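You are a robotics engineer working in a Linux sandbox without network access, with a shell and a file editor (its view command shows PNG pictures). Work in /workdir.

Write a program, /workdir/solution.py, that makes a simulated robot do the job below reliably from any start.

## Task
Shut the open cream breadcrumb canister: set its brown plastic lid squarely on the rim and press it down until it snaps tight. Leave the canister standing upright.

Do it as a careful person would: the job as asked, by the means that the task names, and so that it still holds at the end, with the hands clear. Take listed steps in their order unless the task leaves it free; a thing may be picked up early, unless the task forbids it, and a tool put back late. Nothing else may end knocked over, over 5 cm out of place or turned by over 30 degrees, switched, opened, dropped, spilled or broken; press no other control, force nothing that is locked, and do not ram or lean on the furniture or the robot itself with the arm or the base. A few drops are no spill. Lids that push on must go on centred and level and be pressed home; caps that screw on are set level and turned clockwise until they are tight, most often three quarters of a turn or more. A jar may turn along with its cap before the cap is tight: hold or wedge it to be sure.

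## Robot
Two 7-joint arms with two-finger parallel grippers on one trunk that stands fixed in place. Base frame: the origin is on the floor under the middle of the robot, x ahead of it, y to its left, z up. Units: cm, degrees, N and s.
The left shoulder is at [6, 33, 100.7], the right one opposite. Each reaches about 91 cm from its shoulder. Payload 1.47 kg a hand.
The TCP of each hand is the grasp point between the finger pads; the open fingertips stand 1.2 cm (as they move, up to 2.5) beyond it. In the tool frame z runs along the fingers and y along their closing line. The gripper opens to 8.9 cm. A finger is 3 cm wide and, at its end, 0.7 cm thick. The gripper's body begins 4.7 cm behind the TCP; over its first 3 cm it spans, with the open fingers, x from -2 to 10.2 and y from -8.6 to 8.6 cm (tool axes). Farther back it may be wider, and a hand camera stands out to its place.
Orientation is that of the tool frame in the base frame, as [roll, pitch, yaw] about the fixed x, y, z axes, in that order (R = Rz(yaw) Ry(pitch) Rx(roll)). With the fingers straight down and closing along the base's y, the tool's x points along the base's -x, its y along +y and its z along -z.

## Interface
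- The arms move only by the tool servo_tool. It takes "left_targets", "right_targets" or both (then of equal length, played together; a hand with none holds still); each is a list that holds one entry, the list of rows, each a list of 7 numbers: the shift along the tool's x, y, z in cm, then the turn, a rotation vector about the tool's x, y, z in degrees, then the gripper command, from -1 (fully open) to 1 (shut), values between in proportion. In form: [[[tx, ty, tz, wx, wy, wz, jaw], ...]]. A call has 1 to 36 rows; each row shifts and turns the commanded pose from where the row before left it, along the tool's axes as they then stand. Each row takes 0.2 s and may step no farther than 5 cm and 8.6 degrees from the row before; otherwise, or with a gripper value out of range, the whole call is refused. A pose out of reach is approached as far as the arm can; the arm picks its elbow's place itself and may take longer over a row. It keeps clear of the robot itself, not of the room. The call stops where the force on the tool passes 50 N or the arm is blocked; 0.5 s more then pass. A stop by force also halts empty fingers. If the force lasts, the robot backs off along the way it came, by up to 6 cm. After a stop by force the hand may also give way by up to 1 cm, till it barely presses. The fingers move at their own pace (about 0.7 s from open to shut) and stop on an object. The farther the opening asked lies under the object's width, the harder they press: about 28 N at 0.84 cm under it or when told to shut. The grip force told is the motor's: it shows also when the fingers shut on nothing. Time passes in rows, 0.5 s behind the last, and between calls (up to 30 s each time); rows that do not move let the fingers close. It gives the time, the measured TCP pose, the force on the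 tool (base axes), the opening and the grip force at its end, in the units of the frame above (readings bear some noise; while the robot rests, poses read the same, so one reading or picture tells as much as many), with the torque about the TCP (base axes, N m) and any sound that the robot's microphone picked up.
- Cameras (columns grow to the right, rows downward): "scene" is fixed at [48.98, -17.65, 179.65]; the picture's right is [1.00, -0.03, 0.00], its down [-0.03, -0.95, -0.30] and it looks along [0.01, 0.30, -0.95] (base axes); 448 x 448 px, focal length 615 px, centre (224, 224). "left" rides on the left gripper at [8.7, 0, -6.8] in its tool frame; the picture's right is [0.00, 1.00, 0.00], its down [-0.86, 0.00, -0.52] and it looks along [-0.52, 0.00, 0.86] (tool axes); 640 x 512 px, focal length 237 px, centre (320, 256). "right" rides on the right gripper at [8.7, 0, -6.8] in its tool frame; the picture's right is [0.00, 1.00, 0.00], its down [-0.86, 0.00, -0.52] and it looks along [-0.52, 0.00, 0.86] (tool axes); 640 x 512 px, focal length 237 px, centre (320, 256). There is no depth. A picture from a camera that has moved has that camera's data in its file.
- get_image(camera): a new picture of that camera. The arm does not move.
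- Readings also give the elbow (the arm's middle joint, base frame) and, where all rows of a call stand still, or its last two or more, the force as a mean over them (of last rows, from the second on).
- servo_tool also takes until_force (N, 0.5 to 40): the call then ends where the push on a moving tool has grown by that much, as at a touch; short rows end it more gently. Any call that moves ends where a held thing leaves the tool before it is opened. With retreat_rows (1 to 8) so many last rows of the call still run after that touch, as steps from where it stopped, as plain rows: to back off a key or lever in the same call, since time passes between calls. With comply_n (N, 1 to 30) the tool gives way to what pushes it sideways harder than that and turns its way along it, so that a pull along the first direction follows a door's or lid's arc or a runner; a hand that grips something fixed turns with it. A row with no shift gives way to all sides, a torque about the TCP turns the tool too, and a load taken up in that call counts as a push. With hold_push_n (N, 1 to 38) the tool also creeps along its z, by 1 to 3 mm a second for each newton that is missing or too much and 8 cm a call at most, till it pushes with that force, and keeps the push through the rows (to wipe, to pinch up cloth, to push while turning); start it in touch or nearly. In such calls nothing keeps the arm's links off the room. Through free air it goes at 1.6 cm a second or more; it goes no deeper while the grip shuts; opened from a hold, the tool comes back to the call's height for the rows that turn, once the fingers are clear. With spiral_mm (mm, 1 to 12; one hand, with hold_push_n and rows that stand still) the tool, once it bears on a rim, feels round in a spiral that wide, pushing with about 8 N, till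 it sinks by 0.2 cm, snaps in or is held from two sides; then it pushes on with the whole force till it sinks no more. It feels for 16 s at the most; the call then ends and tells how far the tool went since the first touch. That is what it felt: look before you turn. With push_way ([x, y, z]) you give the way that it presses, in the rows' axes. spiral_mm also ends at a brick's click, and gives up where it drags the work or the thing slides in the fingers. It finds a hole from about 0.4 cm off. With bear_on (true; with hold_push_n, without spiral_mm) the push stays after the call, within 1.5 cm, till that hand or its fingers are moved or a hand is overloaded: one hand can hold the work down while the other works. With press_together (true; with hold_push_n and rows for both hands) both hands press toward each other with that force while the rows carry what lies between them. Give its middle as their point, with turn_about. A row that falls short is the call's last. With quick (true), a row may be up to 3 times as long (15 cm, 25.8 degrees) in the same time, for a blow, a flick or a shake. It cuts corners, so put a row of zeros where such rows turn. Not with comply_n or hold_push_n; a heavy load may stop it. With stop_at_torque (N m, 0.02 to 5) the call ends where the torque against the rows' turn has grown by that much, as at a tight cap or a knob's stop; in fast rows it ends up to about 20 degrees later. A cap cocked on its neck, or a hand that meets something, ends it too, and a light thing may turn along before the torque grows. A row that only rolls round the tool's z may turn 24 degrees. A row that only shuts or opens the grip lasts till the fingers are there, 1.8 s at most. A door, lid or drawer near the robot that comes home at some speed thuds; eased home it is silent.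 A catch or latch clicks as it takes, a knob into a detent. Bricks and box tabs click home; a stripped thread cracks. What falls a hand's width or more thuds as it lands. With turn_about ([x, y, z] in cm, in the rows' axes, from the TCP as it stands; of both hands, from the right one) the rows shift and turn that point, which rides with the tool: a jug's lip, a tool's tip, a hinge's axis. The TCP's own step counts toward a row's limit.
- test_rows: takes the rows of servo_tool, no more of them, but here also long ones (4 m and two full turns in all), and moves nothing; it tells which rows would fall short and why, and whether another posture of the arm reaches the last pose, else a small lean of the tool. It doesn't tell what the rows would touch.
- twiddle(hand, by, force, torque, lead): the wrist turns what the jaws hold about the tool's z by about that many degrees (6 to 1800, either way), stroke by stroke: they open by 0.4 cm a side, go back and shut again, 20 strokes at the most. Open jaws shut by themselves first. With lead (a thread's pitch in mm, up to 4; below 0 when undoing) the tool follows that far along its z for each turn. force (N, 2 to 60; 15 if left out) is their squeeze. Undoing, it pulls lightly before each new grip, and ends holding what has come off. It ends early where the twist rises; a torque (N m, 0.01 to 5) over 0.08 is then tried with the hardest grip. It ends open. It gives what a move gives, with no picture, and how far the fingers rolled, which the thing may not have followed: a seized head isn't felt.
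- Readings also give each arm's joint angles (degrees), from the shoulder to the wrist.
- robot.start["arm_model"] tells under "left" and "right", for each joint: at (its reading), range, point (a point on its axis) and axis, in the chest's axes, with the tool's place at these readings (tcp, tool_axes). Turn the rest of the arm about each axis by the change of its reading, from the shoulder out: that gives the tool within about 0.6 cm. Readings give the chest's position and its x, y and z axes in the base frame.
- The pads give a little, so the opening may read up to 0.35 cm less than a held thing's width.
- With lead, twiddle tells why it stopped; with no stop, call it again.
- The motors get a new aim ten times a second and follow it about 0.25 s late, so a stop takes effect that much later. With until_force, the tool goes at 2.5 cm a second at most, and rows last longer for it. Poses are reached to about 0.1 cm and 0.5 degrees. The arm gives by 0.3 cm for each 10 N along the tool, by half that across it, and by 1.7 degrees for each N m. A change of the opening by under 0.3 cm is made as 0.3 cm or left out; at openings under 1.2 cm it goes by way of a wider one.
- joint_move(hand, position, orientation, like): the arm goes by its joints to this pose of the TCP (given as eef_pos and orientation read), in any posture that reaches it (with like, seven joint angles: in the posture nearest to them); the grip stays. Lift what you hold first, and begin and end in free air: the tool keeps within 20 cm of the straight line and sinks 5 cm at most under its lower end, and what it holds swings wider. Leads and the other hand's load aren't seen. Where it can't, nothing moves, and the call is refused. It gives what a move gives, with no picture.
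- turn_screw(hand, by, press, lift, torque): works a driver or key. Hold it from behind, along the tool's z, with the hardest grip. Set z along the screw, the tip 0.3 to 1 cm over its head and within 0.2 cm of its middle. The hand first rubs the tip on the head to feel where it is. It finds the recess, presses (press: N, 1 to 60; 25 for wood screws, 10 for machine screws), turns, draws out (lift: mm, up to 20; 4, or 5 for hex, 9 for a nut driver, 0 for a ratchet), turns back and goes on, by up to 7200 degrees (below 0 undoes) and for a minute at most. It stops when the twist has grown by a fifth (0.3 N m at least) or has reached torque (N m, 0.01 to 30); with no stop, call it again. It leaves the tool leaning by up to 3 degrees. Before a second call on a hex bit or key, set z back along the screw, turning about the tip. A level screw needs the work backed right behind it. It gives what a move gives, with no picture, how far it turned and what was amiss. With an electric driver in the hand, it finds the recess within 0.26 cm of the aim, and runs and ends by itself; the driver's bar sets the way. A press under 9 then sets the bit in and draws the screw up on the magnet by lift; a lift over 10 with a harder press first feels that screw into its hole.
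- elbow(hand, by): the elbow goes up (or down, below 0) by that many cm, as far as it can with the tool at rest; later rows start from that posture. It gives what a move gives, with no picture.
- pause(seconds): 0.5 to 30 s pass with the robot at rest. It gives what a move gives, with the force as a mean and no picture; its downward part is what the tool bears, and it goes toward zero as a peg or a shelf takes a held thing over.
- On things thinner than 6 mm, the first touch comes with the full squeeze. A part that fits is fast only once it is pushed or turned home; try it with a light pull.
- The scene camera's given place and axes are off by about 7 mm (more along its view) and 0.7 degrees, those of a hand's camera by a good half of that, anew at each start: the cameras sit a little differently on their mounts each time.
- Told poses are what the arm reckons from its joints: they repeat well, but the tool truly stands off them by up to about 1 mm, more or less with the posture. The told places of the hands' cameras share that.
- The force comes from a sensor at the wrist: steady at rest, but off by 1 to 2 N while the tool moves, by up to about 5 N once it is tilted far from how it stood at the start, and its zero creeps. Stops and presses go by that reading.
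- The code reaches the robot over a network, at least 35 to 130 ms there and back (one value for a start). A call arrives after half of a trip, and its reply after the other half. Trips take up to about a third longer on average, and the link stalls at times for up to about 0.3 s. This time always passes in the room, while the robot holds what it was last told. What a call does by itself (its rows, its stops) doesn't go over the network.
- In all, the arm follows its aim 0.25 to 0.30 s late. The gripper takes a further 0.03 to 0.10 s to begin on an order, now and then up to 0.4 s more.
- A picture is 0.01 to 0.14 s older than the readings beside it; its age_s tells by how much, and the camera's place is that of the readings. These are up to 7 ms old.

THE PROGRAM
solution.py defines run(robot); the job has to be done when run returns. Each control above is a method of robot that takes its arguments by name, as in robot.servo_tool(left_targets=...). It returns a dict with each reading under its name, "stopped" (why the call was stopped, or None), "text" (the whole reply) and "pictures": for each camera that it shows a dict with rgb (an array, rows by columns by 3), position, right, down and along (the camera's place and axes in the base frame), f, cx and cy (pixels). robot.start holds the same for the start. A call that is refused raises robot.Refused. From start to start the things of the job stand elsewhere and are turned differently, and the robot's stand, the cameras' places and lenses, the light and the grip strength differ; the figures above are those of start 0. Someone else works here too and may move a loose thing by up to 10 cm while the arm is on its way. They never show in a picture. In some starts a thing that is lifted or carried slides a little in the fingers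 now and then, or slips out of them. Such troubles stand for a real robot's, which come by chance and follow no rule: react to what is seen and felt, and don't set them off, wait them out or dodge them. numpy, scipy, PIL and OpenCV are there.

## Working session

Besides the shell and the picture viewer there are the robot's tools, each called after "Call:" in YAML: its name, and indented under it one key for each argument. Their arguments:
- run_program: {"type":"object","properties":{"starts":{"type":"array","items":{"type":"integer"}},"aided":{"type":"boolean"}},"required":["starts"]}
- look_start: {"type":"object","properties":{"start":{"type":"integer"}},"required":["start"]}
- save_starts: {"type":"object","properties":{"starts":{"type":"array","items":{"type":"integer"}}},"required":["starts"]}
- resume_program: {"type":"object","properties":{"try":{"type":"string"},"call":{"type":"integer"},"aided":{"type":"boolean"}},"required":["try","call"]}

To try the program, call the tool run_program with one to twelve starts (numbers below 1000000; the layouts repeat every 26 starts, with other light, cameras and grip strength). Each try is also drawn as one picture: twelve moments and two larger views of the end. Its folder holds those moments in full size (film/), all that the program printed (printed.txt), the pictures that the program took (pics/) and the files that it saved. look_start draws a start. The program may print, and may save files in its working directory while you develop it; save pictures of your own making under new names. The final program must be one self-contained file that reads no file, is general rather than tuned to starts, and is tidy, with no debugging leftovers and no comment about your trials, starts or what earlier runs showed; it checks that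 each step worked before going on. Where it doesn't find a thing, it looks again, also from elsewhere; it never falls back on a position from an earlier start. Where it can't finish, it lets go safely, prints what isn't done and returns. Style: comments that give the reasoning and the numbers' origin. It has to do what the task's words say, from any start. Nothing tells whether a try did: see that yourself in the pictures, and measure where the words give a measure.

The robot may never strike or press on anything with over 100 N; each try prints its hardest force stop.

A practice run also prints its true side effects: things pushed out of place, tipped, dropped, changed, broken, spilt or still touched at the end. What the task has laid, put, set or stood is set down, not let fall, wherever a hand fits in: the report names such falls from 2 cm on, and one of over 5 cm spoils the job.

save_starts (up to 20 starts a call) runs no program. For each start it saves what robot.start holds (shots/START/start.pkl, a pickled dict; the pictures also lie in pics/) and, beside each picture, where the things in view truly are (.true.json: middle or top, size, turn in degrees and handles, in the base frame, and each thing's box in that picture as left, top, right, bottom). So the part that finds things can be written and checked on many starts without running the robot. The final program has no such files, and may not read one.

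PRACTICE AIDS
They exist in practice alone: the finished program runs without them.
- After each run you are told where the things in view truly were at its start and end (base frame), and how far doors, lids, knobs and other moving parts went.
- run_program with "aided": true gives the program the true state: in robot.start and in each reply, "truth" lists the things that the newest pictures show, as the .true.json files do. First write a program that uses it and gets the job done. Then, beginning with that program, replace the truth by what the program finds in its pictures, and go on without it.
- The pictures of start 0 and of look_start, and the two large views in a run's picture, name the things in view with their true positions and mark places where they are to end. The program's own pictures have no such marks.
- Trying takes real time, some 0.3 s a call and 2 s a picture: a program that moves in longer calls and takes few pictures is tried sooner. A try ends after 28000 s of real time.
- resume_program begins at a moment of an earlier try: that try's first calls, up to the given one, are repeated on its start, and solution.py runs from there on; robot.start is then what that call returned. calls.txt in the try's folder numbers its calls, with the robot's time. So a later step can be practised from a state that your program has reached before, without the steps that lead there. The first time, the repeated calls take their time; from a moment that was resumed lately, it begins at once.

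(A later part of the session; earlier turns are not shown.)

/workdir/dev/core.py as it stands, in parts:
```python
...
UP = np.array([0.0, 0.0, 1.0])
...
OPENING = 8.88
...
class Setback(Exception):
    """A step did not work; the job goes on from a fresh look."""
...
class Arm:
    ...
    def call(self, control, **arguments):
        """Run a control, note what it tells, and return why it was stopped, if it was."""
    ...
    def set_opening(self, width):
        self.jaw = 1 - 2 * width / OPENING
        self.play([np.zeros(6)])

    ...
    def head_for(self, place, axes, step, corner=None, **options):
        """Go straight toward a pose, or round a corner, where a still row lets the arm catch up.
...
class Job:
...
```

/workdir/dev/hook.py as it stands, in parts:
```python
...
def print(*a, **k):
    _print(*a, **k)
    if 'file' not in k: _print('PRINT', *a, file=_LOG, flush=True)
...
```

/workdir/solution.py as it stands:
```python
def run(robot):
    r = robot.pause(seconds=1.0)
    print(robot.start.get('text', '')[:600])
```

```bash
cd /workdir; for d in runs/018_start5 runs/016_start5 runs/015_start12; do echo "## $d"; grep OBS $d/log.txt | sed 's/  */ /g' | cut -c1-150 | head -24; done; for d in runs/019*; do echo "## $d"; grep "^EV" $d/log.txt | sed 's/  */ /g' | cut -c1-110; done
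```

```text
## runs/018_start5
OBS in t 98.4 z 101.63 w 8.93 g 0.0 rel [2.02 0.07 0.76] true [ 72.6 14.4 102.8 2. ] 
OBS grip t 101.0 z 101.66 w 8.93 g 25.0 rel [2.06 0.06 0.73] true [ 72.6 14.4 102.8 2. ] 
OBS up t 104.1 z 104.55 w 8.93 g 25.3 rel [2.05 0.09 0.75] true [ 72.7 14.4 105.7 2. ] 
OBS over t 110.7 z 104.57 w 8.93 g 24.8 rel [2.01 0.04 0.73] true [ 56.8 -11.4 105.8 3. ] 
OBS 0 t 115.2 z 95.06 w 8.93 g 25.1 rel [2.04 0.04 0.74] true [ 56.7 -11.3 96.2 3. ] 
OBS 1 t 119.5 z 105.99 w 8.93 g 25.1 rel [2.02 0.06 0.73] true [ 56.7 -11.3 107.2 3. ] 
OBS 2 t 123.7 z 95.01 w 8.93 g 25.3 rel [2.04 0.03 0.73] true [ 56.7 -11.3 96.2 3. ] 
OBS 3 t 128.0 z 106.0 w 8.93 g 24.9 rel [2.03 0.01 0.71] true [ 56.7 -11.3 107.2 3. ] 
OBS 4 t 132.4 z 95.06 w 8.93 g 24.8 rel [2.02 0.04 0.73] true [ 56.7 -11.3 96.2 3. ] 
OBS 5 t 136.7 z 105.97 w 8.93 g 25.3 rel [2.05 0.02 0.76] true [ 56.7 -11.4 107.2 3. ] 
OBS 6 t 141.0 z 95.09 w 8.93 g 25.3 rel [2.04 0.01 0.73] true [ 56.7 -11.3 96.3 3. ] 
OBS 7 t 145.3 z 105.99 w 8.93 g 25.2 rel [2.05 0.03 0.75] true [ 56.6 -11.5 107.2 3. ] 
OBS 8 t 149.6 z 95.05 w 8.93 g 24.6 rel [2.05 0.04 0.76] true [ 56.8 -11.3 96.2 3. ] 
OBS 9 t 153.8 z 105.98 w 8.88 g 25.1 rel [2.06 0.03 0.72] true [ 56.7 -11.3 107.2 3. ] 
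OBS 10 t 158.1 z 95.03 w 8.88 g 24.5 rel [2.07 0.05 0.71] true [ 56.7 -11.4 96.2 3. ] 
OBS 11 t 162.5 z 106.04 w 7.59 g 0.0 rel [ 2.99 -0.32 -15.22] true [ 57.1 -12.2 90.9 0. ] thud
## runs/016_start5
OBS start t 58.6 z 92.08 w 8.65 g 26.1 rel [ 1.45 -0.06 -1.96] true [ 55.9 -10.6 90.9 0. ] 
OBS 0 [ 54.96 -9.89 106.11] 8.65 25.7 None
OBS 1 [54.96 -9.89 95. ] 8.65 25.5 None
OBS 2 [ 54.93 -9.87 106.1 ] 8.65 25.8 None
OBS 3 [54.96 -9.86 94.99] 8.65 25.4 None
OBS 4 [ 54.93 -9.91 106.07] 8.65 25.8 None
OBS 5 [54.89 -9.87 95.1 ] 8.65 25.6 None
OBS 6 [ 54.92 -9.86 106.1 ] 8.65 26.1 None
OBS 7 [54.99 -9.88 95.56] 7.59 0.0 stopped in row 12 (left hand): the held thing left the tool; the commanded pose is now the measured one
OBS end t 85.1 z 95.56 w 7.59 g 0.2 rel [ 1.42 -0.05 -5.44] true [ 55.9 -10.6 90.9 0. ] 
## runs/015_start12
OBS up t 90.8 z 95.11 w 8.81 g 27.8 rel [ 0.66 -0.1 -0.87] true [ 52.7 -14.6 93.9 0. ] 
OBS side t 93.5 z 95.16 w 8.81 g 27.4 rel [ 0.69 -0.09 -0.93] true [ 55.5 -13.5 93.9 0. ] 
OBS side t 96.2 z 95.1 w 8.81 g 27.8 rel [ 0.66 -0.1 -0.9 ] true [ 58.3 -12.4 93.9 0. ] 
OBS side t 98.8 z 95.12 w 8.81 g 27.6 rel [ 0.71 -0.08 -0.9 ] true [ 55.5 -13.6 93.9 0. ] 
OBS side t 101.6 z 95.08 w 8.81 g 28.1 rel [ 0.69 -0.09 -0.88] true [ 52.7 -14.6 93.9 0. ] 
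OBS side t 104.3 z 95.09 w 8.81 g 28.1 rel [ 0.66 -0.12 -0.87] true [ 55.5 -13.5 93.8 0. ] 
OBS side t 107.0 z 95.1 w 8.67 g 27.8 rel [ 0.7 -0.13 -1.09] true [ 58.4 -12.5 93.9 2. ] 
OBS side t 109.7 z 95.11 w 8.67 g 27.5 rel [ 0.71 -0.11 -1.09] true [ 55.6 -13.6 93.9 2. ] 
OBS side t 112.4 z 95.12 w 8.67 g 27.1 rel [ 0.7 -0.13 -1.1 ] true [ 52.8 -14.7 93.9 2. ] 
OBS side t 115.1 z 95.12 w 8.67 g 27.8 rel [ 0.73 -0.12 -1.1 ] true [ 55.6 -13.5 93.9 2. ] 
OBS side t 117.8 z 95.1 w 8.67 g 27.4 rel [ 0.73 -0.13 -1.09] true [ 58.4 -12.5 93.9 2. ] 
OBS side t 120.5 z 95.15 w 8.67 g 27.1 rel [ 0.72 -0.14 -1.11] true [ 55.6 -13.6 93.9 2. ] 
OBS side t 123.2 z 95.11 w 7.62 g 0.1 rel [ 2.41 -0.29 -3.81] true [ 54.4 -14.2 90.9 0. ] 
## runs/019_start0
EV pick w 8.64 g 26.1 true [ 55.9 -10.7 90.9 0. ]
EV drop move 7 k 7 h 5.8 true [ 56. -10.6 90.9 0. ]
EV pick w 8.68 g 27.0 true [ 56. -10.7 90.9 0. ]
EV drop move 6 k 13 h 2.3 true [ 56. -11.2 90.9 0. ]
EV pick w 8.68 g 26.6 true [ 55.9 -11.4 90.9 0. ]
EV drop move 12 k 25 h 4.2 true [ 55.6 -11.8 90.9 0. ]
EV pick w 8.68 g 27.7 true [ 55.6 -11.9 90.9 0. ]
EV drop move 2 k 27 h 10.4 true [ 56. -11.7 90.9 0. ]
EV pick w 8.68 g 27.4 true [ 56. -11.8 90.9 0. ]
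EV drop move 2 k 29 h 10.4 true [ 55.9 -11.9 90.9 0. ]
EV pick w 8.64 g 25.5 true [ 56. -12. 90.9 0. ]
EV slide move 6 k 35 w 8.56 dz -0.07 true [ 56.1 -12. 92.8 1. ]
EV drop move 10 k 39 h 1.9 true [ 56. -12.5 90.9 0. ]
EV pick w 8.64 g 25.6 true [ 56. -12.6 90.9 0. ]
EV drop move 1 k 40 h 13.1 true [ 55.9 -12.5 90.9 0. ]
## runs/019_start1
EV pick w 8.64 g 26.4 true [ 52.3 -14.3 90.9 0. ]
EV slide move 11 k 11 w 8.51 dz -0.11 true [ 52.5 -14.6 103.8 1. ]
EV drop move 13 k 13 h 13.1 true [ 52.2 -14.6 90.9 0. ]
EV pick w 8.68 g 27.0 true [ 52.2 -14.7 90.9 0. ]
EV drop move 3 k 16 h 8.6 true [ 52.1 -14.8 90.9 0. ]
EV pick w 8.68 g 26.6 true [ 52.1 -14.9 90.9 0. ]
EV drop move 4 k 20 h 4.9 true [ 52.2 -14.8 90.9 0. ]
EV pick w 8.68 g 26.3 true [ 52.2 -14.9 90.9 0. ]
EV drop move 1 k 21 h 12.8 true [ 52.2 -14.9 90.9 0. ]
EV pick w 8.64 g 26.6 true [ 52.2 -15. 90.9 0. ]
EV slide move 1 k 22 w 8.57 dz -0.06 true [ 52.2 -15. 103.8 1. ]
EV drop move 5 k 26 h 12.9 true [ 51.7 -15.4 90.9 0. ]
EV pick w 8.64 g 26.3 true [ 51.7 -15.5 90.9 0. ]
EV slide move 4 k 30 w 8.61 dz -0.04 true [ 51.9 -15.7 92.9 1. ]
EV slide move 5 k 31 w 8.51 dz -0.07 true [ 51.9 -15.6 103.9 1. ]
EV drop move 8 k 34 h 4.4 true [ 52.1 -15.8 90.9 0. ]
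EV pick w 8.68 g 26.7 true [ 52.1 -15.9 90.9 0. ]
EV end move 6 dz 0.03 true [ 52.1 -15.9 92.9 0. ]
## runs/019_start10
EV pick w 8.71 g 27.8 true [52.4 0. 90.9 0. ]
EV end move 40 dz -0.01 true [52.4 0. 92.9 0. ]
## runs/019_start11
EV pick w 8.65 g 25.6 true [47.1 32. 90.9 0. ]
EV drop move 3 k 3 h 9.1 true [47.2 31.9 90.9 0. ]
EV pick w 8.69 g 27.3 true [47.2 31.9 90.9 0. ]
EV slide move 3 k 6 w 8.27 dz -12.96 true [47.2 31.9 90.9 0. ]
EV drop move 4 k 7 h 12.7 true [47.2 31.9 90.9 0. ]
EV pick w 8.65 g 26.8 true [47.3 31.8 90.9 0. ]
EV drop move 1 k 8 h 13.0 true [47.3 31.7 90.9 0. ]
EV pick w 8.69 g 26.8 true [47.4 31.7 90.9 0. ]
EV slide move 3 k 11 w 8.6 dz -0.03 true [ 47.5 31.8 103.9 2. ]
EV drop move 10 k 18 h 10.2 true [47.4 32. 90.9 0. ]
EV pick w 8.65 g 26.5 true [47.5 32. 90.9 0. ]
EV slide move 3 k 21 w 8.6 dz 0.03 true [ 47.5 32. 103.9 1. ]
EV slide move 4 k 22 w 8.47 dz -0.14 true [47.8 32.1 92.8 2. ]
EV drop move 5 k 23 h 8.0 true [47.8 32. 90.9 0. ]
EV pick w 8.65 g 26.4 true [47.9 32.1 90.9 0. ]
EV slide move 7 k 30 w 8.51 dz -0.1 true [ 48.2 32.1 103.8 1. ]
EV drop move 8 k 31 h 2.0 true [48.1 32.1 90.9 0. ]
EV pick w 8.69 g 27.3 true [48.2 32.2 90.9 0. ]
EV slide move 1 k 32 w 8.6 dz -0.0 true [ 48.3 32.2 104. 0. ]
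EV end move 9 dz -0.08 true [ 48.2 32.2 103.8 0. ]
## runs/019_start12
EV pick w 8.64 g 26.6 true [ 52.5 -14. 90.9 0. ]
EV drop move 6 k 6 h 2.0 true [ 52.5 -13.9 90.9 0. ]
EV pick w 8.67 g 27.5 true [ 52.5 -13.8 90.9 0. ]
EV drop move 1 k 7 h 3.8 true [ 52.5 -13.6 90.9 0. ]
EV pick w 8.67 g 28.2 true [ 52.6 -13.5 91. 0. ]
EV drop move 1 k 8 h 6.1 true [ 52.6 -13.4 90.9 0. ]
EV pick w 8.64 g 26.3 true [ 52.7 -13.2 90.9 0. ]
EV drop move 3 k 11 h 13.0 true [ 52.6 -13.2 90.9 0. ]
EV pick w 8.67 g 27.1 true [ 52.6 -13. 90.9 0. ]
EV drop move 12 k 23 h 7.4 true [ 52.8 -13.1 90.9 0. ]
EV pick w 8.67 g 27.2 true [ 52.8 -13.1 90.9 0. ]
EV drop move 4 k 27 h 4.6 true [ 52.8 -13.2 90.9 0. ]
EV pick w 8.67 g 27.3 true [ 52.9 -13.1 90.9 0. ]
EV slide move 3 k 30 w 8.6 dz 0.07 true [ 53. -13. 103.9 2. ]
EV drop move 4 k 31 h 9.0 true [ 52.8 -12.8 90.9 0. ]
## runs/019_start2
EV pick w 8.69 g 26.7 true [45.3 -7.1 91. 0. ]
EV slide move 2 k 2 w 8.6 dz 0.01 true [45.4 -7.2 92.9 1. ]
EV drop move 3 k 3 h 13.0 true [ 36.6 -15.3 96. 154. ]
## runs/019_start3
EV pick w 8.71 g 26.1 true [45.3 -7. 90.9 0. ]
EV drop move 10 k 10 h 5.6 true [46.3 -4.6 90.9 0. ]
EV pick w 8.69 g 24.9 true [46.4 -4.6 90.9 0. ]
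EV slide move 1 k 11 w 8.64 dz 0.31 true [ 46.3 -4.6 104.2 4. ]
EV slide move 2 k 12 w 8.59 dz 0.21 true [46.5 -4.5 93.1 4. ]
EV slide move 4 k 14 w 8.52 dz -0.04 true [46.5 -4.5 92.8 3. ]
EV drop move 12 k 22 h 11.0 true [53.3 -5.8 91.4 3. ]
EV pick w 8.81 g 25.2 true [53.3 -5.8 91.4 3. ]
EV drop move 1 k 23 h 5.2 true [54.2 -5.7 90.9 0. ]
EV pick w 8.71 g 26.1 true [54.2 -5.6 90.9 0. ]
EV drop move 11 k 34 h 13.1 true [ 61.7 -3.9 90.9 180. ]
EV setback the grip on the lid is too shallow [ 61.8 -2. 90.9 180. ]
## runs/019_start4
EV pick w 8.67 g 21.1 true [52.3 -7.2 90.9 0. ]
EV end move 40 dz 0.03 true [52.3 -7.3 93. 0. ]
## runs/019_start6
EV pick w 8.65 g 25.7 true [ 48.9 -10.6 90.9 0. ]
EV drop move 4 k 4 h 9.7 true [ 49. -10.6 90.9 0. ]
EV pick w 8.65 g 26.3 true [ 49. -10.6 90.9 0. ]
EV slide move 4 k 8 w 8.55 dz -0.02 true [ 49.1 -10.7 92.9 1. ]
EV slide move 11 k 15 w 8.47 dz -0.1 true [ 49.2 -10.9 103.7 1. ]
EV drop move 13 k 17 h 4.5 true [ 50.4 -12.6 90.9 0. ]
EV pick w 8.65 g 26.5 true [ 50.4 -12.6 90.9 0. ]
EV drop move 1 k 18 h 12.9 true [ 50.1 -12.7 90.9 0. ]
EV pick w 8.68 g 26.9 true [ 50.2 -12.7 90.9 0. ]
EV drop move 1 k 19 h 13.0 true [ 44.1 -10.2 91.5 177. ]
EV pick w 8.85 g 27.9 true [ 44.2 -10.3 90.9 180. ]
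EV drop move 6 k 25 h 7.2 true [ 44.4 -10.2 90.9 180. ]
EV pick w 8.85 g 27.7 true [ 44.5 -10.2 90.9 180. ]
EV drop move 14 k 39 h 8.0 true [ 48.3 -9.2 91. 180. ]
EV pick w 8.72 g 27.1 true [ 48.4 -9.2 90.9 180. ]
EV end move 1 dz 0.06 true [ 48.4 -9.3 103.9 180. ]
## runs/019_start7
EV pick w 8.76 g 27.8 true [ 52.3 -14. 90.9 0. ]
EV slide move 7 k 7 w 8.72 dz -0.0 true [ 52.4 -14. 103.8 0. ]
EV drop move 9 k 9 h 13.0 true [ 52.8 -17. 92. 173. ]
EV pick w 8.84 g 27.9 true [ 52.7 -17. 90.9 180. ]
EV slide move 5 k 14 w 8.8 dz 0.24 true [ 52.8 -17. 104.2 176. ]
EV drop move 15 k 24 h 11.0 true [ 57.7 -14.9 90.9 180. ]
EV pick w 8.84 g 27.6 true [ 57.8 -14.8 90.9 180. ]
EV drop move 1 k 25 h 3.1 true [ 58.5 -13.9 90.9 180. ]
EV pick w 8.64 g 25.7 true [ 58.7 -13.6 91.1 179. ]
EV drop move 1 k 26 h 2.1 true [ 59.2 -13.8 90.9 180. ]
EV pick w 8.68 g 26.5 true [ 59.4 -13.7 91. 180. ]
EV drop move 1 k 27 h 2.6 true [ 59.4 -13.7 91. 180. ]
EV pick w 8.84 g 27.8 true [ 60. -13.7 90.9 180. ]
EV drop move 7 k 34 h 12.2 true [ 60.1 -15.8 90.9 180. ]
## runs/019_start8
EV pick w 8.68 g 25.8 true [ 52.3 -14.2 90.9 0. ]
EV end move 40 dz -0.04 true [ 52.4 -14.2 92.8 0. ]
## runs/019_start9
EV pick w 8.63 g 22.6 true [48.8 -3.6 90.9 0. ]
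EV end move 40 dz -0.03 true [48.9 -3.6 92.9 0. ]
```

```bash
cd /workdir; cat > dev/x12.py <<'EOF'

# deliberate releases from known heights, to learn the report's wording
_carry = Job.carry
_done = []
def _plan(robot):
    t = {t['name']: t for t in robot.start['truth']}['breadcrumb canister']['centre']
    return min([((73.2, 24.1), (3, True)), ((71.5, 26.4), (7, True)), ((72.7, 21.1), (7, False)), ((0, 0), None)], key=lambda o: np.hypot(o[0][0] - t[0], o[0][1] - t[1]) if o[1] else 0.5)[1] or (-2.6, True)
class _End(GiveUp): pass
def carry(self):
    if _done: return _carry(self)
    _done.append(1); h, go_on = _plan(self.robot); A = self.arm
    print('release from', h, go_on)
    if h < 0:
        _carry(self); A.head_for(A.place + (-h - 1) * UP, A.axes, 1.0)
    else:
        A.head_for(A.place + h * UP, A.axes, 1.0)
    A.set_opening(OPENING); A.call(self.robot.pause, seconds=1)
    self.lid = A.place + A.axes @ self.held; self.held = None
    if not go_on: raise _End('test')
    raise Setback('test')
Job.carry = carry
EOF
cat dev/core.py dev/hook.py dev/x12.py > solution.py
```

```text
(no output)
```

Call:
run_program:
  starts: [4,9,10,8]
  aided: true

```text
start 4: the program ran to its end; ended at 176 s after 110 calls; force stops 0; side effects: none; picture: runs/034_start4/film.png
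truly, at the start (base frame, cm): breadcrumb canister middle [73.2, 24.1, 96.0], turned 24.0 degrees; breadcrumb canister lid middle [52.3, -7.1, 90.4], turned -135.0 degrees; top right drawer unit drawer middle [60.7, -11.2, 78.1], slid to 0.0 (shut 0.0, open 47.5)
truly, at the end (base frame, cm): breadcrumb canister middle [73.2, 24.1, 96.0], turned 24.0 degrees
truly, parts that move: top right drawer unit drawer slides from 0 (shut) to 475 (open) mm: 0 at the start, 0 to 0 on the way, 0 at the end; second right drawer unit drawer slides from 0 (shut) to 475 (open) mm: 0 at the start, 0 to 0 on the way, 0 at the end; third right drawer unit drawer slides from 0 (shut) to 475 (open) mm: 0 at the start, 0 to 0 on the way, 0 at the end
release from 3 True
Starting over, as test.
Done: the lid is snapped tight and the canister stands upright.

start 9: the program ran to its end; ended at 202 s after 125 calls; force stops 0; side effects: none; picture: runs/034_start9/film.png
truly, at the start (base frame, cm): breadcrumb canister middle [71.5, 26.4, 96.0], turned -1.0 degrees; breadcrumb canister lid middle [48.8, -3.5, 90.4], turned -135.0 degrees
truly, at the end (base frame, cm): breadcrumb canister middle [71.5, 26.4, 96.0], turned -1.0 degrees; breadcrumb canister lid middle [71.5, 26.4, 101.9], turned -98.0 degrees
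truly, parts that move: top right drawer unit drawer slides from 0 (shut) to 475 (open) mm: 0 at the start, 0 to 0 on the way, 0 at the end; second right drawer unit drawer slides from 0 (shut) to 475 (open) mm: 0 at the start, 0 to 0 on the way, 0 at the end; third right drawer unit drawer slides from 0 (shut) to 475 (open) mm: 0 at the start, 0 to 0 on the way, 0 at the end
release from 7 True
Starting over, as test.
Done: the lid is snapped tight and the canister stands upright.

start 10: the program ran to its end; ended at 88 s after 49 calls; force stops 0; side effects: none; picture: runs/034_start10/film.png
truly, at the start (base frame, cm): breadcrumb canister middle [72.7, 21.1, 96.0], turned -165.0 degrees; breadcrumb canister lid middle [52.3, 0.0, 90.4], turned -135.0 degrees
truly, at the end (base frame, cm): breadcrumb canister middle [72.7, 21.1, 96.0], turned -165.0 degrees
truly, parts that move: top right drawer unit drawer slides from 0 (shut) to 475 (open) mm: 0 at the start, 0 to 0 on the way, 0 at the end; second right drawer unit drawer slides from 0 (shut) to 475 (open) mm: 0 at the start, 0 to 0 on the way, 0 at the end; third right drawer unit drawer slides from 0 (shut) to 475 (open) mm: 0 at the start, 0 to 0 on the way, 0 at the end
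release from 7 False
Not done: the canister is not shut, as test.

start 8: the program ran to its end; ended at 109 s after 71 calls; force stops 0; side effects: none; picture: runs/034_start8/film.png
truly, at the start (base frame, cm): breadcrumb canister middle [63.8, 6.7, 96.0], turned -6.0 degrees; breadcrumb canister lid middle [52.3, -14.1, 90.4], turned -135.0 degrees
truly, at the end (base frame, cm): breadcrumb canister middle [63.8, 6.7, 96.0], turned -6.0 degrees
truly, parts that move: top right drawer unit drawer slides from 0 (shut) to 475 (open) mm: 0 at the start, 0 to 0 on the way, 0 at the end; second right drawer unit drawer slides from 0 (shut) to 475 (open) mm: 0 at the start, 0 to 0 on the way, 0 at the end; third right drawer unit drawer slides from 0 (shut) to 475 (open) mm: 0 at the start, 0 to 0 on the way, 0 at the end
release from -2.6 True
Starting over, as test.
Done: the lid is snapped tight and the canister stands upright.
```

```bash
cd /workdir; cat > dev/x12.py <<'EOF'

# deliberate releases from known heights, to learn the report's wording
_carry = Job.carry
_done = []
def _plan(robot):
    t = {t['name']: t for t in robot.start['truth']}['breadcrumb canister']['centre']
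    return min([((73.2, 24.1), [13]), ((71.5, 26.4), [13, 0]), ((72.7, 21.1), [7, 7, 7]), ((63.8, 6.7), [-6.5])], key=lambda o: np.hypot(o[0][0] - t[0], o[0][1] - t[1]))[1]
class _End(GiveUp): pass
def carry(self):
    plan = _plan(self.robot)
    if len(_done) >= len(plan): return _carry(self)
    h = plan[len(_done)]; _done.append(1); A = self.arm
    print('release from', h)
    if h < 0:
        _carry(self); A.head_for(A.place + (-h - 1) * UP, A.axes, 1.0)
    else:
        A.head_for(A.place + h * UP, A.axes, 1.0)
    A.set_opening(OPENING); A.call(self.robot.pause, seconds=1)
    self.lid = A.place + A.axes @ self.held; self.held = None
    if plan[len(_done):] == [0]: raise _End('test')
    raise Setback('test')
Job.carry = carry
EOF
cat dev/core.py dev/hook.py dev/x12.py > solution.py
```

```text
(no output)
```

Call:
run_program:
  starts: [4,9,10,8]
  aided: true

```text
start 4: the program ran to its end; ended at 176 s after 109 calls; force stops 0; side effects: none; picture: runs/035_start4/film.png
truly, at the start (base frame, cm): breadcrumb canister middle [73.2, 24.1, 96.0], turned 24.0 degrees; breadcrumb canister lid middle [52.3, -7.1, 90.4], turned -135.0 degrees; top right drawer unit drawer middle [60.7, -11.2, 78.1], slid to 0.0 (shut 0.0, open 47.5)
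truly, at the end (base frame, cm): breadcrumb canister middle [73.2, 24.1, 96.0], turned 24.0 degrees
truly, parts that move: top right drawer unit drawer slides from 0 (shut) to 475 (open) mm: 0 at the start, 0 to 0 on the way, 0 at the end; second right drawer unit drawer slides from 0 (shut) to 475 (open) mm: 0 at the start, 0 to 0 on the way, 0 at the end; third right drawer unit drawer slides from 0 (shut) to 475 (open) mm: 0 at the start, 0 to 0 on the way, 0 at the end
release from 13
Starting over, as test.
Done: the lid is snapped tight and the canister stands upright.

start 9: the program ran to its end; ended at 90 s after 51 calls; force stops 0; side effects: none; picture: runs/035_start9/film.png
truly, at the start (base frame, cm): breadcrumb canister middle [71.5, 26.4, 96.0], turned -1.0 degrees; breadcrumb canister lid middle [48.8, -3.5, 90.4], turned -135.0 degrees
truly, at the end (base frame, cm): breadcrumb canister middle [71.5, 26.4, 96.0], turned -1.0 degrees
truly, parts that move: top right drawer unit drawer slides from 0 (shut) to 475 (open) mm: 0 at the start, 0 to 0 on the way, 0 at the end; second right drawer unit drawer slides from 0 (shut) to 475 (open) mm: 0 at the start, 0 to 0 on the way, 0 at the end; third right drawer unit drawer slides from 0 (shut) to 475 (open) mm: 0 at the start, 0 to 0 on the way, 0 at the end
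release from 13
Not done: the canister is not shut, as test.

start 10: the program ran to its end; ended at 292 s after 185 calls; force stops 0; side effects: none; picture: runs/035_start10/film.png
truly, at the start (base frame, cm): breadcrumb canister middle [72.7, 21.1, 96.0], turned -165.0 degrees; breadcrumb canister lid middle [52.3, 0.0, 90.4], turned -135.0 degrees
truly, at the end (base frame, cm): breadcrumb canister middle [72.7, 21.1, 96.0], turned -165.0 degrees
truly, parts that move: top right drawer unit drawer slides from 0 (shut) to 475 (open) mm: 0 at the start, 0 to 0 on the way, 0 at the end; second right drawer unit drawer slides from 0 (shut) to 475 (open) mm: 0 at the start, 0 to 0 on the way, 0 at the end; third right drawer unit drawer slides from 0 (shut) to 475 (open) mm: 0 at the start, 0 to 0 on the way, 0 at the end
release from 7
Starting over, as test.
release from 7
Starting over, as test.
release from 7
Starting over, as test.
Done: the lid is snapped tight and the canister stands upright.

start 8: the program ran to its end; ended at 156 s after 110 calls; force stops 0; side effects: none; picture: runs/035_start8/film.png
truly, at the start (base frame, cm): breadcrumb canister middle [63.8, 6.7, 96.0], turned -6.0 degrees; breadcrumb canister lid middle [52.3, -14.1, 90.4], turned -135.0 degrees
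truly, at the end (base frame, cm): breadcrumb canister middle [63.8, 6.6, 96.0], turned -6.0 degrees
truly, parts that move: top right drawer unit drawer slides from 0 (shut) to 475 (open) mm: 0 at the start, 0 to 0 on the way, 0 at the end; second right drawer unit drawer slides from 0 (shut) to 475 (open) mm: 0 at the start, 0 to 0 on the way, 0 at the end; third right drawer unit drawer slides from 0 (shut) to 475 (open) mm: 0 at the start, 0 to 0 on the way, 0 at the end
release from -6.5
Starting over, as test.
Done: the lid is snapped tight and the canister stands upright.
```

```bash
cd /workdir; sed -n '227,400p' runs/028_start62/log.txt | sed 's/  */ /g; s/q \[[^]]*\]//; s/place_lid\///' | grep -v "rim seen" | cut -c1-175
```

```text
218 carry servo l n4 [ 71.41 21.2 105.21] [-179.3 -51.1 -10.4] F [ 0.3 0.1 -0.8] w 8.73  t 331.5 
 == carry lid [ 72.57 21.02 103.98] rim [ 72.59 21.06 102.08] tilt 0.0 held [-0.22 -0.01 1.68] None 
219 try_seat servo l n3 {'until_f': 8.0} [ 71.45 21.28 104.57] [179.8 -51.5 -10.1] F [-0.1 0.3 -0.1] w 8.73  t 332.8 
221 try_seat/see_held/see_lid IMG left true lid [ 72.7 21.1 103.5 1. ] rim [ 72.7 21.1 102. 0. ]
 == see_held lid [ 72.63 21.12 103.39] rim [ 72.59 21.06 102.08] tilt 0.0 held [-0.2 -0.05 1.67] 
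222 try_seat servo l n1 {'until_f': 8.0} [ 71.46 21.17 104.61] [179.8 -51.5 -10. ] F [ 0. 0.4 -0.2] w 8.73  t 335.3 
224 try_seat/see_held/see_lid IMG left true lid [ 72.6 21. 103.5 1. ] rim [ 72.7 21.1 102. 0. ]
 == see_held lid [ 72.61 21.03 103.4 ] rim [ 72.59 21.06 102.08] tilt 0.0 held [-0.22 -0.06 1.65] 
225 try_seat servo l n36 {'until_f': 2} [ 71.37 21.2 103.82] [179.9 -51.2 -10.2] F [ 0.3 -0.4 0.8] w 8.73  t 341.2 stopped in row 19 (left hand): the force on the tool changed
 ## off [-0.08 -0.01 0.53]
 == try_seat lid [ 72.51 21.05 102.61] rim [ 72.59 21.06 102.08] tilt 0.0 held [-0.22 -0.06 1.65] True 
226 let_go servo l n1 [ 71.38 21.2 103.82] [179.9 -51.2 -10.2] F [ 0.1 -0.1 -0.1] w 8.88  t 342.7 
227 let_go servo l n11 {'until_f': 8.0} [ 68.5 21.77 104.14] [180. -51.2 -10.2] F [ 0.4 0.2 -0.3] w 8.88  t 345.5 
228 let_go servo l n4 [ 68.46 21.81 108.12] [179.9 -51.2 -10.1] F [ 0.1 0.1 -0.6] w 8.88  t 347.0 
229 locate_lid/search servo l n2 [ 70.54 21.39 110.07] [179.7 -45.2 -10.2] F [ 0.1 0.3 -0.4] w 8.88  t 348.1 
231 locate_lid/search IMG left true lid [ 72.6 21.1 102.7 4. ] rim [ 72.7 21.1 102. 0. ]
232 locate_lid servo l n4 [ 60.94 18.04 108.1 ] [-179.7 -45.1 -15.2] F [ 0.4 -0.3 -0.9] w 8.88  t 351.1 
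234 locate_lid IMG left true lid [ 72.6 21.1 102.7 4. ] rim [ 72.7 21.1 102. 0. ]
 == locate_lid lid [ 72.48 21.05 102.56] rim [ 72.59 21.06 102.08] tilt 4.2 held None None 
236 pick servo l n3 [ 68.38 21.72 108.11] [-177.5 -52.7 -12.4] F [ 0.2 -0.2 -0.5] w 8.88  t 355.5 
238 pick IMG left true lid [ 72.6 21.1 102.7 4. ] rim [ 72.7 21.1 102. 0. ]
239 pick servo l n1 {'until_f': 8.0} [ 68.34 21.69 105.99] [-176.7 -52.8 -12.5] F [ 0.3 0.2 -0.2] w 8.88  t 359.4 
241 pick/see_lid IMG left true lid [ 72.6 21.1 102.7 4. ] rim [ 72.7 21.1 102. 0. ]
242 pick servo l n6 {'until_f': 8.0} [ 68.97 21.66 103.5 ] [-177.6 -53.2 -12.2] F [ 0.1 0.2 -0.4] w 8.88  t 362.8 
243 pick servo l n1 {'until_f': 8.0} [ 68.81 21.75 103.49] [-177.6 -53.2 -12.2] F [ 0.1 0.4 -0.2] w 8.88  t 363.7 
244 pick servo l n9 {'until_f': 8.0} [ 71.34 21.15 103.69] [-176.7 -52.7 -12.5] F [-0.2 0.2 -0.5] w 8.88  t 366.2 
246 pick/see_lid IMG left true lid [ 72.6 21.1 102.7 4. ] rim [ 72.7 21.1 102. 0. ]
247 pick servo l n1 [ 71.32 21.15 103.7 ] [-176.7 -52.7 -12.5] F [-0.1 0.2 -0.2] w 8.7  t 368.8 
249 pick/see_held/see_lid IMG left true lid [ 72.6 21. 102.7 4. ] rim [ 72.7 21.1 102. 0. ]
 == see_held lid [ 72.52 21.01 102.55] rim [ 72.59 21.06 102.08] tilt 4.2 held [-0.19 -0.02 1.65] 
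 == pick lid [ 72.52 21.01 102.55] rim [ 72.59 21.06 102.08] tilt 0.0 held [-0.19 -0.02 1.65] None [ 0.19 0.09 -0.22 -0.14 0.45 0.22]
250 check_rim servo l n3 [ 71.3 21.24 106.6 ] [-176.7 -52.7 -12.4] F [ 0.3 -0.2 -0.4] w 8.7  t 371.6 
251 check_rim servo l n4 [ 63.89 13.34 106.55] [179.9 -48.8 -18.8] F [ 0.4 0.3 -0.7] w 8.7  t 373.1 
253 check_rim/see_held/see_lid IMG left true lid [ 65. 13. 105.5 1. ] rim [ 72.7 21.1 102. 0. ]
 == see_held lid [ 64.97 13. 105.37] rim [ 72.59 21.06 102.08] tilt 0.0 held [-0.17 -0.06 1.65] 
254 check_rim servo l n4 [ 71.46 21.28 105.65] [179.8 -49.3 -10.1] F [ 0.3 0.6 -0.4] w 8.7  t 376.8 
 == check_rim lid [ 64.97 13. 105.37] rim [ 72.59 21.06 102.08] tilt 0.0 held [-0.17 -0.06 1.65] None 
255 <genexpr>/try_seat servo l n4 {'until_f': 8.0} [ 71.44 21.15 104.57] [-179.6 -49.3 -10.6] F [ 0.1 0. -0.5] w 8.7  t 378.3 
257 <genexpr>/try_seat/see_held/see_lid IMG left true lid [ 72.7 21. 103.5 0. ] rim [ 72.7 21.1 102. 0. ]
 == see_held lid [ 72.61 21. 103.35] rim [ 72.59 21.06 102.08] tilt 0.0 held [-0.16 -0.05 1.68] 
258 <genexpr>/try_seat servo l n1 {'until_f': 8.0} [ 71.45 21.16 104.56] [179.6 -49.2 -9.5] F [ 0.2 -0.3 -0.4] w 8.7  t 380.6 
260 <genexpr>/try_seat/see_held/see_lid IMG left true lid [ 72.6 21. 103.5 1. ] rim [ 72.7 21.1 102. 0. ]
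 == see_held lid [ 72.62 20.99 103.36] rim [ 72.59 21.06 102.08] tilt 0.0 held [-0.15 -0.04 1.68] 
261 <genexpr>/try_seat servo l n1 {'until_f': 8.0} [ 71.49 21.25 104.59] [179.6 -49.2 -10. ] F [ 0. 0. -0.7] w 8.7  t 383.1 
263 <genexpr>/try_seat/see_held/see_lid IMG left true lid [ 72.7 21.1 103.5 1. ] rim [ 72.7 21.1 102. 0. ]
 == see_held lid [ 72.63 21.07 103.35] rim [ 72.59 21.06 102.08] tilt 0.0 held [-0.18 -0.01 1.69] 
264 <genexpr>/try_seat servo l n36 {'until_f': 2} [ 71.41 21.32 104.01] [179.7 -49.3 -10. ] F [0. 0.2 0.6] w 8.7  t 388.4 stopped in row 16 (left hand): the force on the tool 
 ## off [-0.04 0.06 0.69]
 == try_seat lid [ 72.55 21.12 102.77] rim [ 72.59 21.06 102.08] tilt 0.0 held [-0.18 -0.01 1.69] False 
265 <genexpr>/try_seat servo l n2 [ 71.36 21.24 105.05] [179.7 -49.2 -10. ] F [ 0.3 0.1 -1. ] w 8.7  t 389.5 
266 <genexpr>/try_seat servo l n2 {'until_f': 8.0} [ 71.72 21.24 104.65] [-179.5 -48.8 -10.6] F [ 0. 0. -0.4] w 8.7  t 390.7 
268 <genexpr>/try_seat/see_held/see_lid IMG left true lid [ 72.9 21.1 103.6 1. ] rim [ 72.7 21.1 102. 0. ]
 == see_held lid [ 72.85 21.1 103.43] rim [ 72.59 21.06 102.08] tilt 0.0 held [-0.16 -0.05 1.67] 
269 <genexpr>/try_seat servo l n1 {'until_f': 8.0} [ 71.62 21.33 104.52] [179.7 -49.2 -10. ] F [ 0.1 0.3 -0.3] w 8.7  t 393.0 
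270 <genexpr>/try_seat servo l n1 {'until_f': 8.0} [ 71.7 21.2 104.64] [-179.6 -49.2 -10.5] F [ 0.2 0.4 -0.7] w 8.7  t 393.9 
272 <genexpr>/try_seat/see_held/see_lid IMG left true lid [ 72.9 21. 103.6 0. ] rim [ 72.7 21.1 102. 0. ]
 == see_held lid [ 72.84 21. 103.44] rim [ 72.59 21.06 102.08] tilt 0.0 held [-0.15 -0.04 1.68] 
273 <genexpr>/try_seat servo l n1 {'until_f': 8.0} [ 71.57 21.17 104.66] [179.6 -49.2 -10. ] F [ 0.5 0. -0.7] w 8.7  t 396.3 
274 <genexpr>/try_seat servo l n1 {'until_f': 8.0} [ 71.73 21.28 104.56] [-179.6 -49.2 -10. ] F [-0.1 0.2 -0.5] w 8.7  t 397.1 
275 <genexpr>/try_seat servo l n1 {'until_f': 8.0} [ 71.56 21.18 104.54] [179.6 -49.2 -10. ] F [-0.1 0.2 -0.5] w 8.7  t 398.0 
276 <genexpr>/try_seat servo l n1 {'until_f': 8.0} [ 71.62 21.31 104.66] [-179.6 -49.2 -10.5] F [ 0. -0.1 -0.5] w 8.7  t 398.9 
278 <genexpr>/try_seat/see_held/see_lid IMG left true lid [ 72.8 21.2 103.6 0. ] rim [ 72.7 21.1 102. 0. ]
 == see_held lid [ 72.79 21.14 103.43] rim [ 72.59 21.06 102.08] tilt 0.0 held [-0.16 -0.03 1.7 ] 
279 <genexpr>/try_seat servo l n1 {'until_f': 8.0} [ 71.66 21.16 104.65] [179.6 -49.2 -9.9] F [-0.2 0.2 -0.5] w 8.7  t 401.2 
281 <genexpr>/try_seat/see_held/see_lid IMG left true lid [ 72.9 21.1 103.6 1. ] rim [ 72.7 21.1 102. 0. ]
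 == see_held lid [ 72.82 21.03 103.39] rim [ 72.59 21.06 102.08] tilt 0.0 held [-0.15 -0.04 1.68] 
282 <genexpr>/try_seat servo l n36 {'until_f': 2} [ 71.58 21.25 103.93] [179.6 -49.1 -9.9] F [ 0. 0.3 -0.5] w 8.7  t 406.5 stopped in row 16 (left hand): the force on the tool
 ## off [0.14 0.01 0.63]
 == try_seat lid [ 72.74 21.08 102.71] rim [ 72.59 21.06 102.08] tilt 0.0 held [-0.15 -0.04 1.68] True 
283 let_go servo l n1 [ 71.59 21.24 103.95] [179.6 -49.1 -9.9] F [ 0. 0.2 -0.2] w 8.88  t 407.9 
284 let_go servo l n11 {'until_f': 8.0} [ 68.68 21.7 104.23] [179.6 -49.1 -9.9] F [ 0.3 0.3 -0.4] w 8.88  t 410.8 
285 let_go servo l n4 [ 68.66 21.74 108.1 ] [179.6 -49.1 -9.9] F [ 0.1 0.1 -0.5] w 8.88  t 412.3 
286 locate_lid/search servo l n1 [ 70.74 21.4 110.08] [-179.7 -45. -10.2] F [ 0. -0.3 -0.5] w 8.88  t 413.2 
288 locate_lid/search IMG left true lid [ 72.7 21.1 102.5 0. ] rim [ 72.7 21.1 102. 0. ]
289 locate_lid servo l n4 [ 60.94 18.04 108.09] [179.9 -45.1 -14.8] F [ 0.2 0.4 -0.8] w 8.88  t 416.1 
291 locate_lid IMG left true lid [ 72.7 21.1 102.5 0. ] rim [ 72.7 21.1 102. 0. ]
 == locate_lid lid [ 72.63 21.1 102.36] rim [ 72.63 21.1 102.08] tilt 0.3 held None None 
292 press/fingertips_on_lid servo l n4 [ 71.95 21.21 107.98] [180. -44.7 -10.3] F [ 0.3 -0.2 -0.5] w 8.88  t 419.6 
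293 press/fingertips_on_lid servo l n1 [ 71.94 21.2 108.02] [-179.9 -44.7 -10.4] F [ 0.4 -0.1 -0.4] w 0.0  t 421.1 
294 press/fingertips_on_lid servo l n1 {'until_f': 8.0} [ 71.95 21.23 106.65] [-179.9 -45.3 -10.4] F [ 0.1 -0.1 -0.4] w 0.0  t 422.3 
295 press/fingertips_on_lid servo l n33 {'until_f': 2} [ 71.97 21.22 105.17] [-179.9 -45.3 -10.4] F [0.3 0. 0.7] w 0.0  t 426.7 stopped in row 19 (left hand): the force on the
296 press servo l n6 {'hold_pu': 25} [ 72. 21.19 104.99] [-179.6 -46.6 -10.5] F [-5.2 4. 24.9] w 0.0  t 428.5 snap
297 press servo l n4 [ 72.04 21.21 106.12] [180. -44.8 -10.2] F [-0.1 0.3 -0.3] w 0.0  t 430.0 
298 press servo l n2 [ 72.04 21.26 108.12] [180. -44.8 -10.2] F [-0.1 -0.2 -0.8] w 0.0  t 431.1 
299 press servo l n1 [ 72.04 21.23 108.1 ] [179.9 -44.9 -10.2] F [-0.2 0.2 -0.8] w 8.88  t 432.8 
 == press lid [ 72.63 21.1 102.36] rim [ 72.63 21.1 102.08] tilt 0.3 held None None 
300 locate_lid/search servo l n1 [ 70.65 21.46 110. ] [179.9 -45.3 -9.5] F [0.2 0.9 0. ] w 8.88  t 433.7 
302 locate_lid/search IMG left true lid [ 72.7 21.1 102.4 0. ] rim [ 72.7 21.1 102. 0. ]
303 locate_lid servo l n4 [ 60.94 18.05 108.09] [-179.7 -45.1 -15.7] F [ 0. 0. -1.1] w 8.88  t 436.7 
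305 locate_lid IMG left true lid [ 72.7 21.1 102.4 0. ] rim [ 72.7 21.1 102. 0. ]
 == locate_lid lid [ 72.69 21.04 102.24] rim [ 72.69 21.04 102.08] tilt 0.5 held None None 
PRINT Done: the lid is snapped tight and the canister stands upright.
306 clear_hand/let_go servo l n1 [ 60.95 18.05 108.12] [-179.8 -45. -15.6] F [ 0.3 0.5 -0.7] w 8.88  t 439.2 
307 servo l n8 [ 60.94 17.95 115.72] [-179.9 -45.1 -15.7] F [ 0. 0.4 -0.3] w 8.88  t 441.4 
308 joint l [ 35.01 39.97 123.75] [-179.9 -15. 13.5] F [ 0.2 0.2 -0.3] w 8.88  t 444.2 
```

```bash
cd /workdir; grep -c thud runs/035*/log.txt runs/034*/log.txt runs/028_start62/log.txt; sed -i 's/((73.2, 24.1), \[13\]), ((71.5, 26.4), \[13, 0\]), ((72.7, 21.1), \[7, 7, 7\]), ((63.8, 6.7), \[-6.5\])/((73.2, 24.1), [16]), ((71.5, 26.4), [22, 0]), ((72.7, 21.1), [9, 9, 9, 9, 9]), ((63.8, 6.7), [-6.5, 0])/' dev/x12.py; grep -n "return min" dev/x12.py | cut -c1-200; cat dev/core.py dev/hook.py dev/x12.py > solution.py
```

```text
runs/035_start10/log.txt:0
runs/035_start4/log.txt:0
runs/035_start8/log.txt:0
runs/035_start9/log.txt:1
runs/034_start10/log.txt:0
runs/034_start4/log.txt:0
runs/034_start8/log.txt:0
runs/034_start9/log.txt:0
runs/028_start62/log.txt:0
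7:    return min([((73.2, 24.1), [16]), ((71.5, 26.4), [22, 0]), ((72.7, 21.1), [9, 9, 9, 9, 9]), ((63.8, 6.7), [-6.5, 0])], key=lambda o: np.hypot(o[0][0] - t[0], o[0][1] - t[1]))[1]
```

Call:
run_program:
  starts: [4,9,10,8]
  aided: true

```text
start 4: the program ran to its end; ended at 179 s after 115 calls; force stops 0; side effects: none; picture: runs/036_start4/film.png
truly, at the start (base frame, cm): breadcrumb canister middle [73.2, 24.1, 96.0], turned 24.0 degrees; breadcrumb canister lid middle [52.3, -7.1, 90.4], turned -135.0 degrees; top right drawer unit drawer middle [60.7, -11.2, 78.1], slid to 0.0 (shut 0.0, open 47.5)
truly, at the end (base frame, cm): breadcrumb canister middle [73.2, 24.1, 96.0], turned 24.0 degrees
truly, parts that move: top right drawer unit drawer slides from 0 (shut) to 475 (open) mm: 0 at the start, 0 to 0 on the way, 0 at the end; second right drawer unit drawer slides from 0 (shut) to 475 (open) mm: 0 at the start, 0 to 0 on the way, 0 at the end; third right drawer unit drawer slides from 0 (shut) to 475 (open) mm: 0 at the start, 0 to 0 on the way, 0 at the end
release from 16
Starting over, as test.
Done: the lid is snapped tight and the canister stands upright.

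start 9: the program ran to its end; ended at 85 s after 47 calls; force stops 0; side effects: none; picture: runs/036_start9/film.png
truly, at the start (base frame, cm): breadcrumb canister middle [71.5, 26.4, 96.0], turned -1.0 degrees; breadcrumb canister lid middle [48.8, -3.5, 90.4], turned -135.0 degrees
truly, at the end (base frame, cm): breadcrumb canister middle [71.5, 26.4, 96.0], turned -1.0 degrees
truly, parts that move: top right drawer unit drawer slides from 0 (shut) to 475 (open) mm: 0 at the start, 0 to 0 on the way, 0 at the end; second right drawer unit drawer slides from 0 (shut) to 475 (open) mm: 0 at the start, 0 to 0 on the way, 0 at the end; third right drawer unit drawer slides from 0 (shut) to 475 (open) mm: 0 at the start, 0 to 0 on the way, 0 at the end
release from 22
Not done: the canister is not shut, as test.

start 10: the program ran to its end; ended at 411 s after 253 calls; force stops 0; side effects: none; picture: runs/036_start10/film.png
truly, at the start (base frame, cm): breadcrumb canister middle [72.7, 21.1, 96.0], turned -165.0 degrees; breadcrumb canister lid middle [52.3, 0.0, 90.4], turned -135.0 degrees
truly, at the end (base frame, cm): breadcrumb canister middle [72.7, 21.1, 96.0], turned -165.0 degrees
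truly, parts that move: top right drawer unit drawer slides from 0 (shut) to 475 (open) mm: 0 at the start, 0 to 0 on the way, 0 at the end; second right drawer unit drawer slides from 0 (shut) to 475 (open) mm: 0 at the start, 0 to 0 on the way, 0 at the end; third right drawer unit drawer slides from 0 (shut) to 475 (open) mm: 0 at the start, 0 to 0 on the way, 0 at the end
release from 9
Starting over, as test.
release from 9
Starting over, as test.
release from 9
Starting over, as test.
release from 9
Starting over, as test.
release from 9
Starting over, as test.
Done: the lid is snapped tight and the canister stands upright.

start 8: the program ran to its end; ended at 84 s after 49 calls; force stops 0; side effects: none; picture: runs/036_start8/film.png
truly, at the start (base frame, cm): breadcrumb canister middle [63.8, 6.7, 96.0], turned -6.0 degrees; breadcrumb canister lid middle [52.3, -14.1, 90.4], turned -135.0 degrees
truly, at the end (base frame, cm): breadcrumb canister middle [63.8, 6.7, 96.0], turned -6.0 degrees
truly, parts that move: top right drawer unit drawer slides from 0 (shut) to 475 (open) mm: 0 at the start, 0 to 0 on the way, 0 at the end; second right drawer unit drawer slides from 0 (shut) to 475 (open) mm: 0 at the start, 0 to 0 on the way, 0 at the end; third right drawer unit drawer slides from 0 (shut) to 475 (open) mm: 0 at the start, 0 to 0 on the way, 0 at the end
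release from -6.5
Not done: the canister is not shut, as test.
```

```bash
cd /workdir; cat dev/core.py dev/hook.py > solution.py
```

```text
(no output)
```

Call:
run_program:
  starts: [62]
  aided: true

```text
start 62: the program ran to its end; ended at 180 s after 112 calls; force stops 0; side effects: none; picture: runs/037_start62/film.png
truly, at the start (base frame, cm): breadcrumb canister middle [72.7, 21.1, 96.0], turned -165.0 degrees; breadcrumb canister lid middle [52.3, 0.0, 90.4], turned -135.0 degrees
truly, at the end (base frame, cm): breadcrumb canister middle [72.7, 21.1, 96.0], turned -165.0 degrees
truly, parts that move: top right drawer unit drawer slides from 0 (shut) to 475 (open) mm: 0 at the start, 0 to 0 on the way, 0 at the end; second right drawer unit drawer slides from 0 (shut) to 475 (open) mm: 0 at the start, 0 to 0 on the way, 0 at the end; third right drawer unit drawer slides from 0 (shut) to 475 (open) mm: 0 at the start, 0 to 0 on the way, 0 at the end
Starting over, as the lid has slipped out of the fingers.
Done: the lid is snapped tight and the canister stands upright.
```

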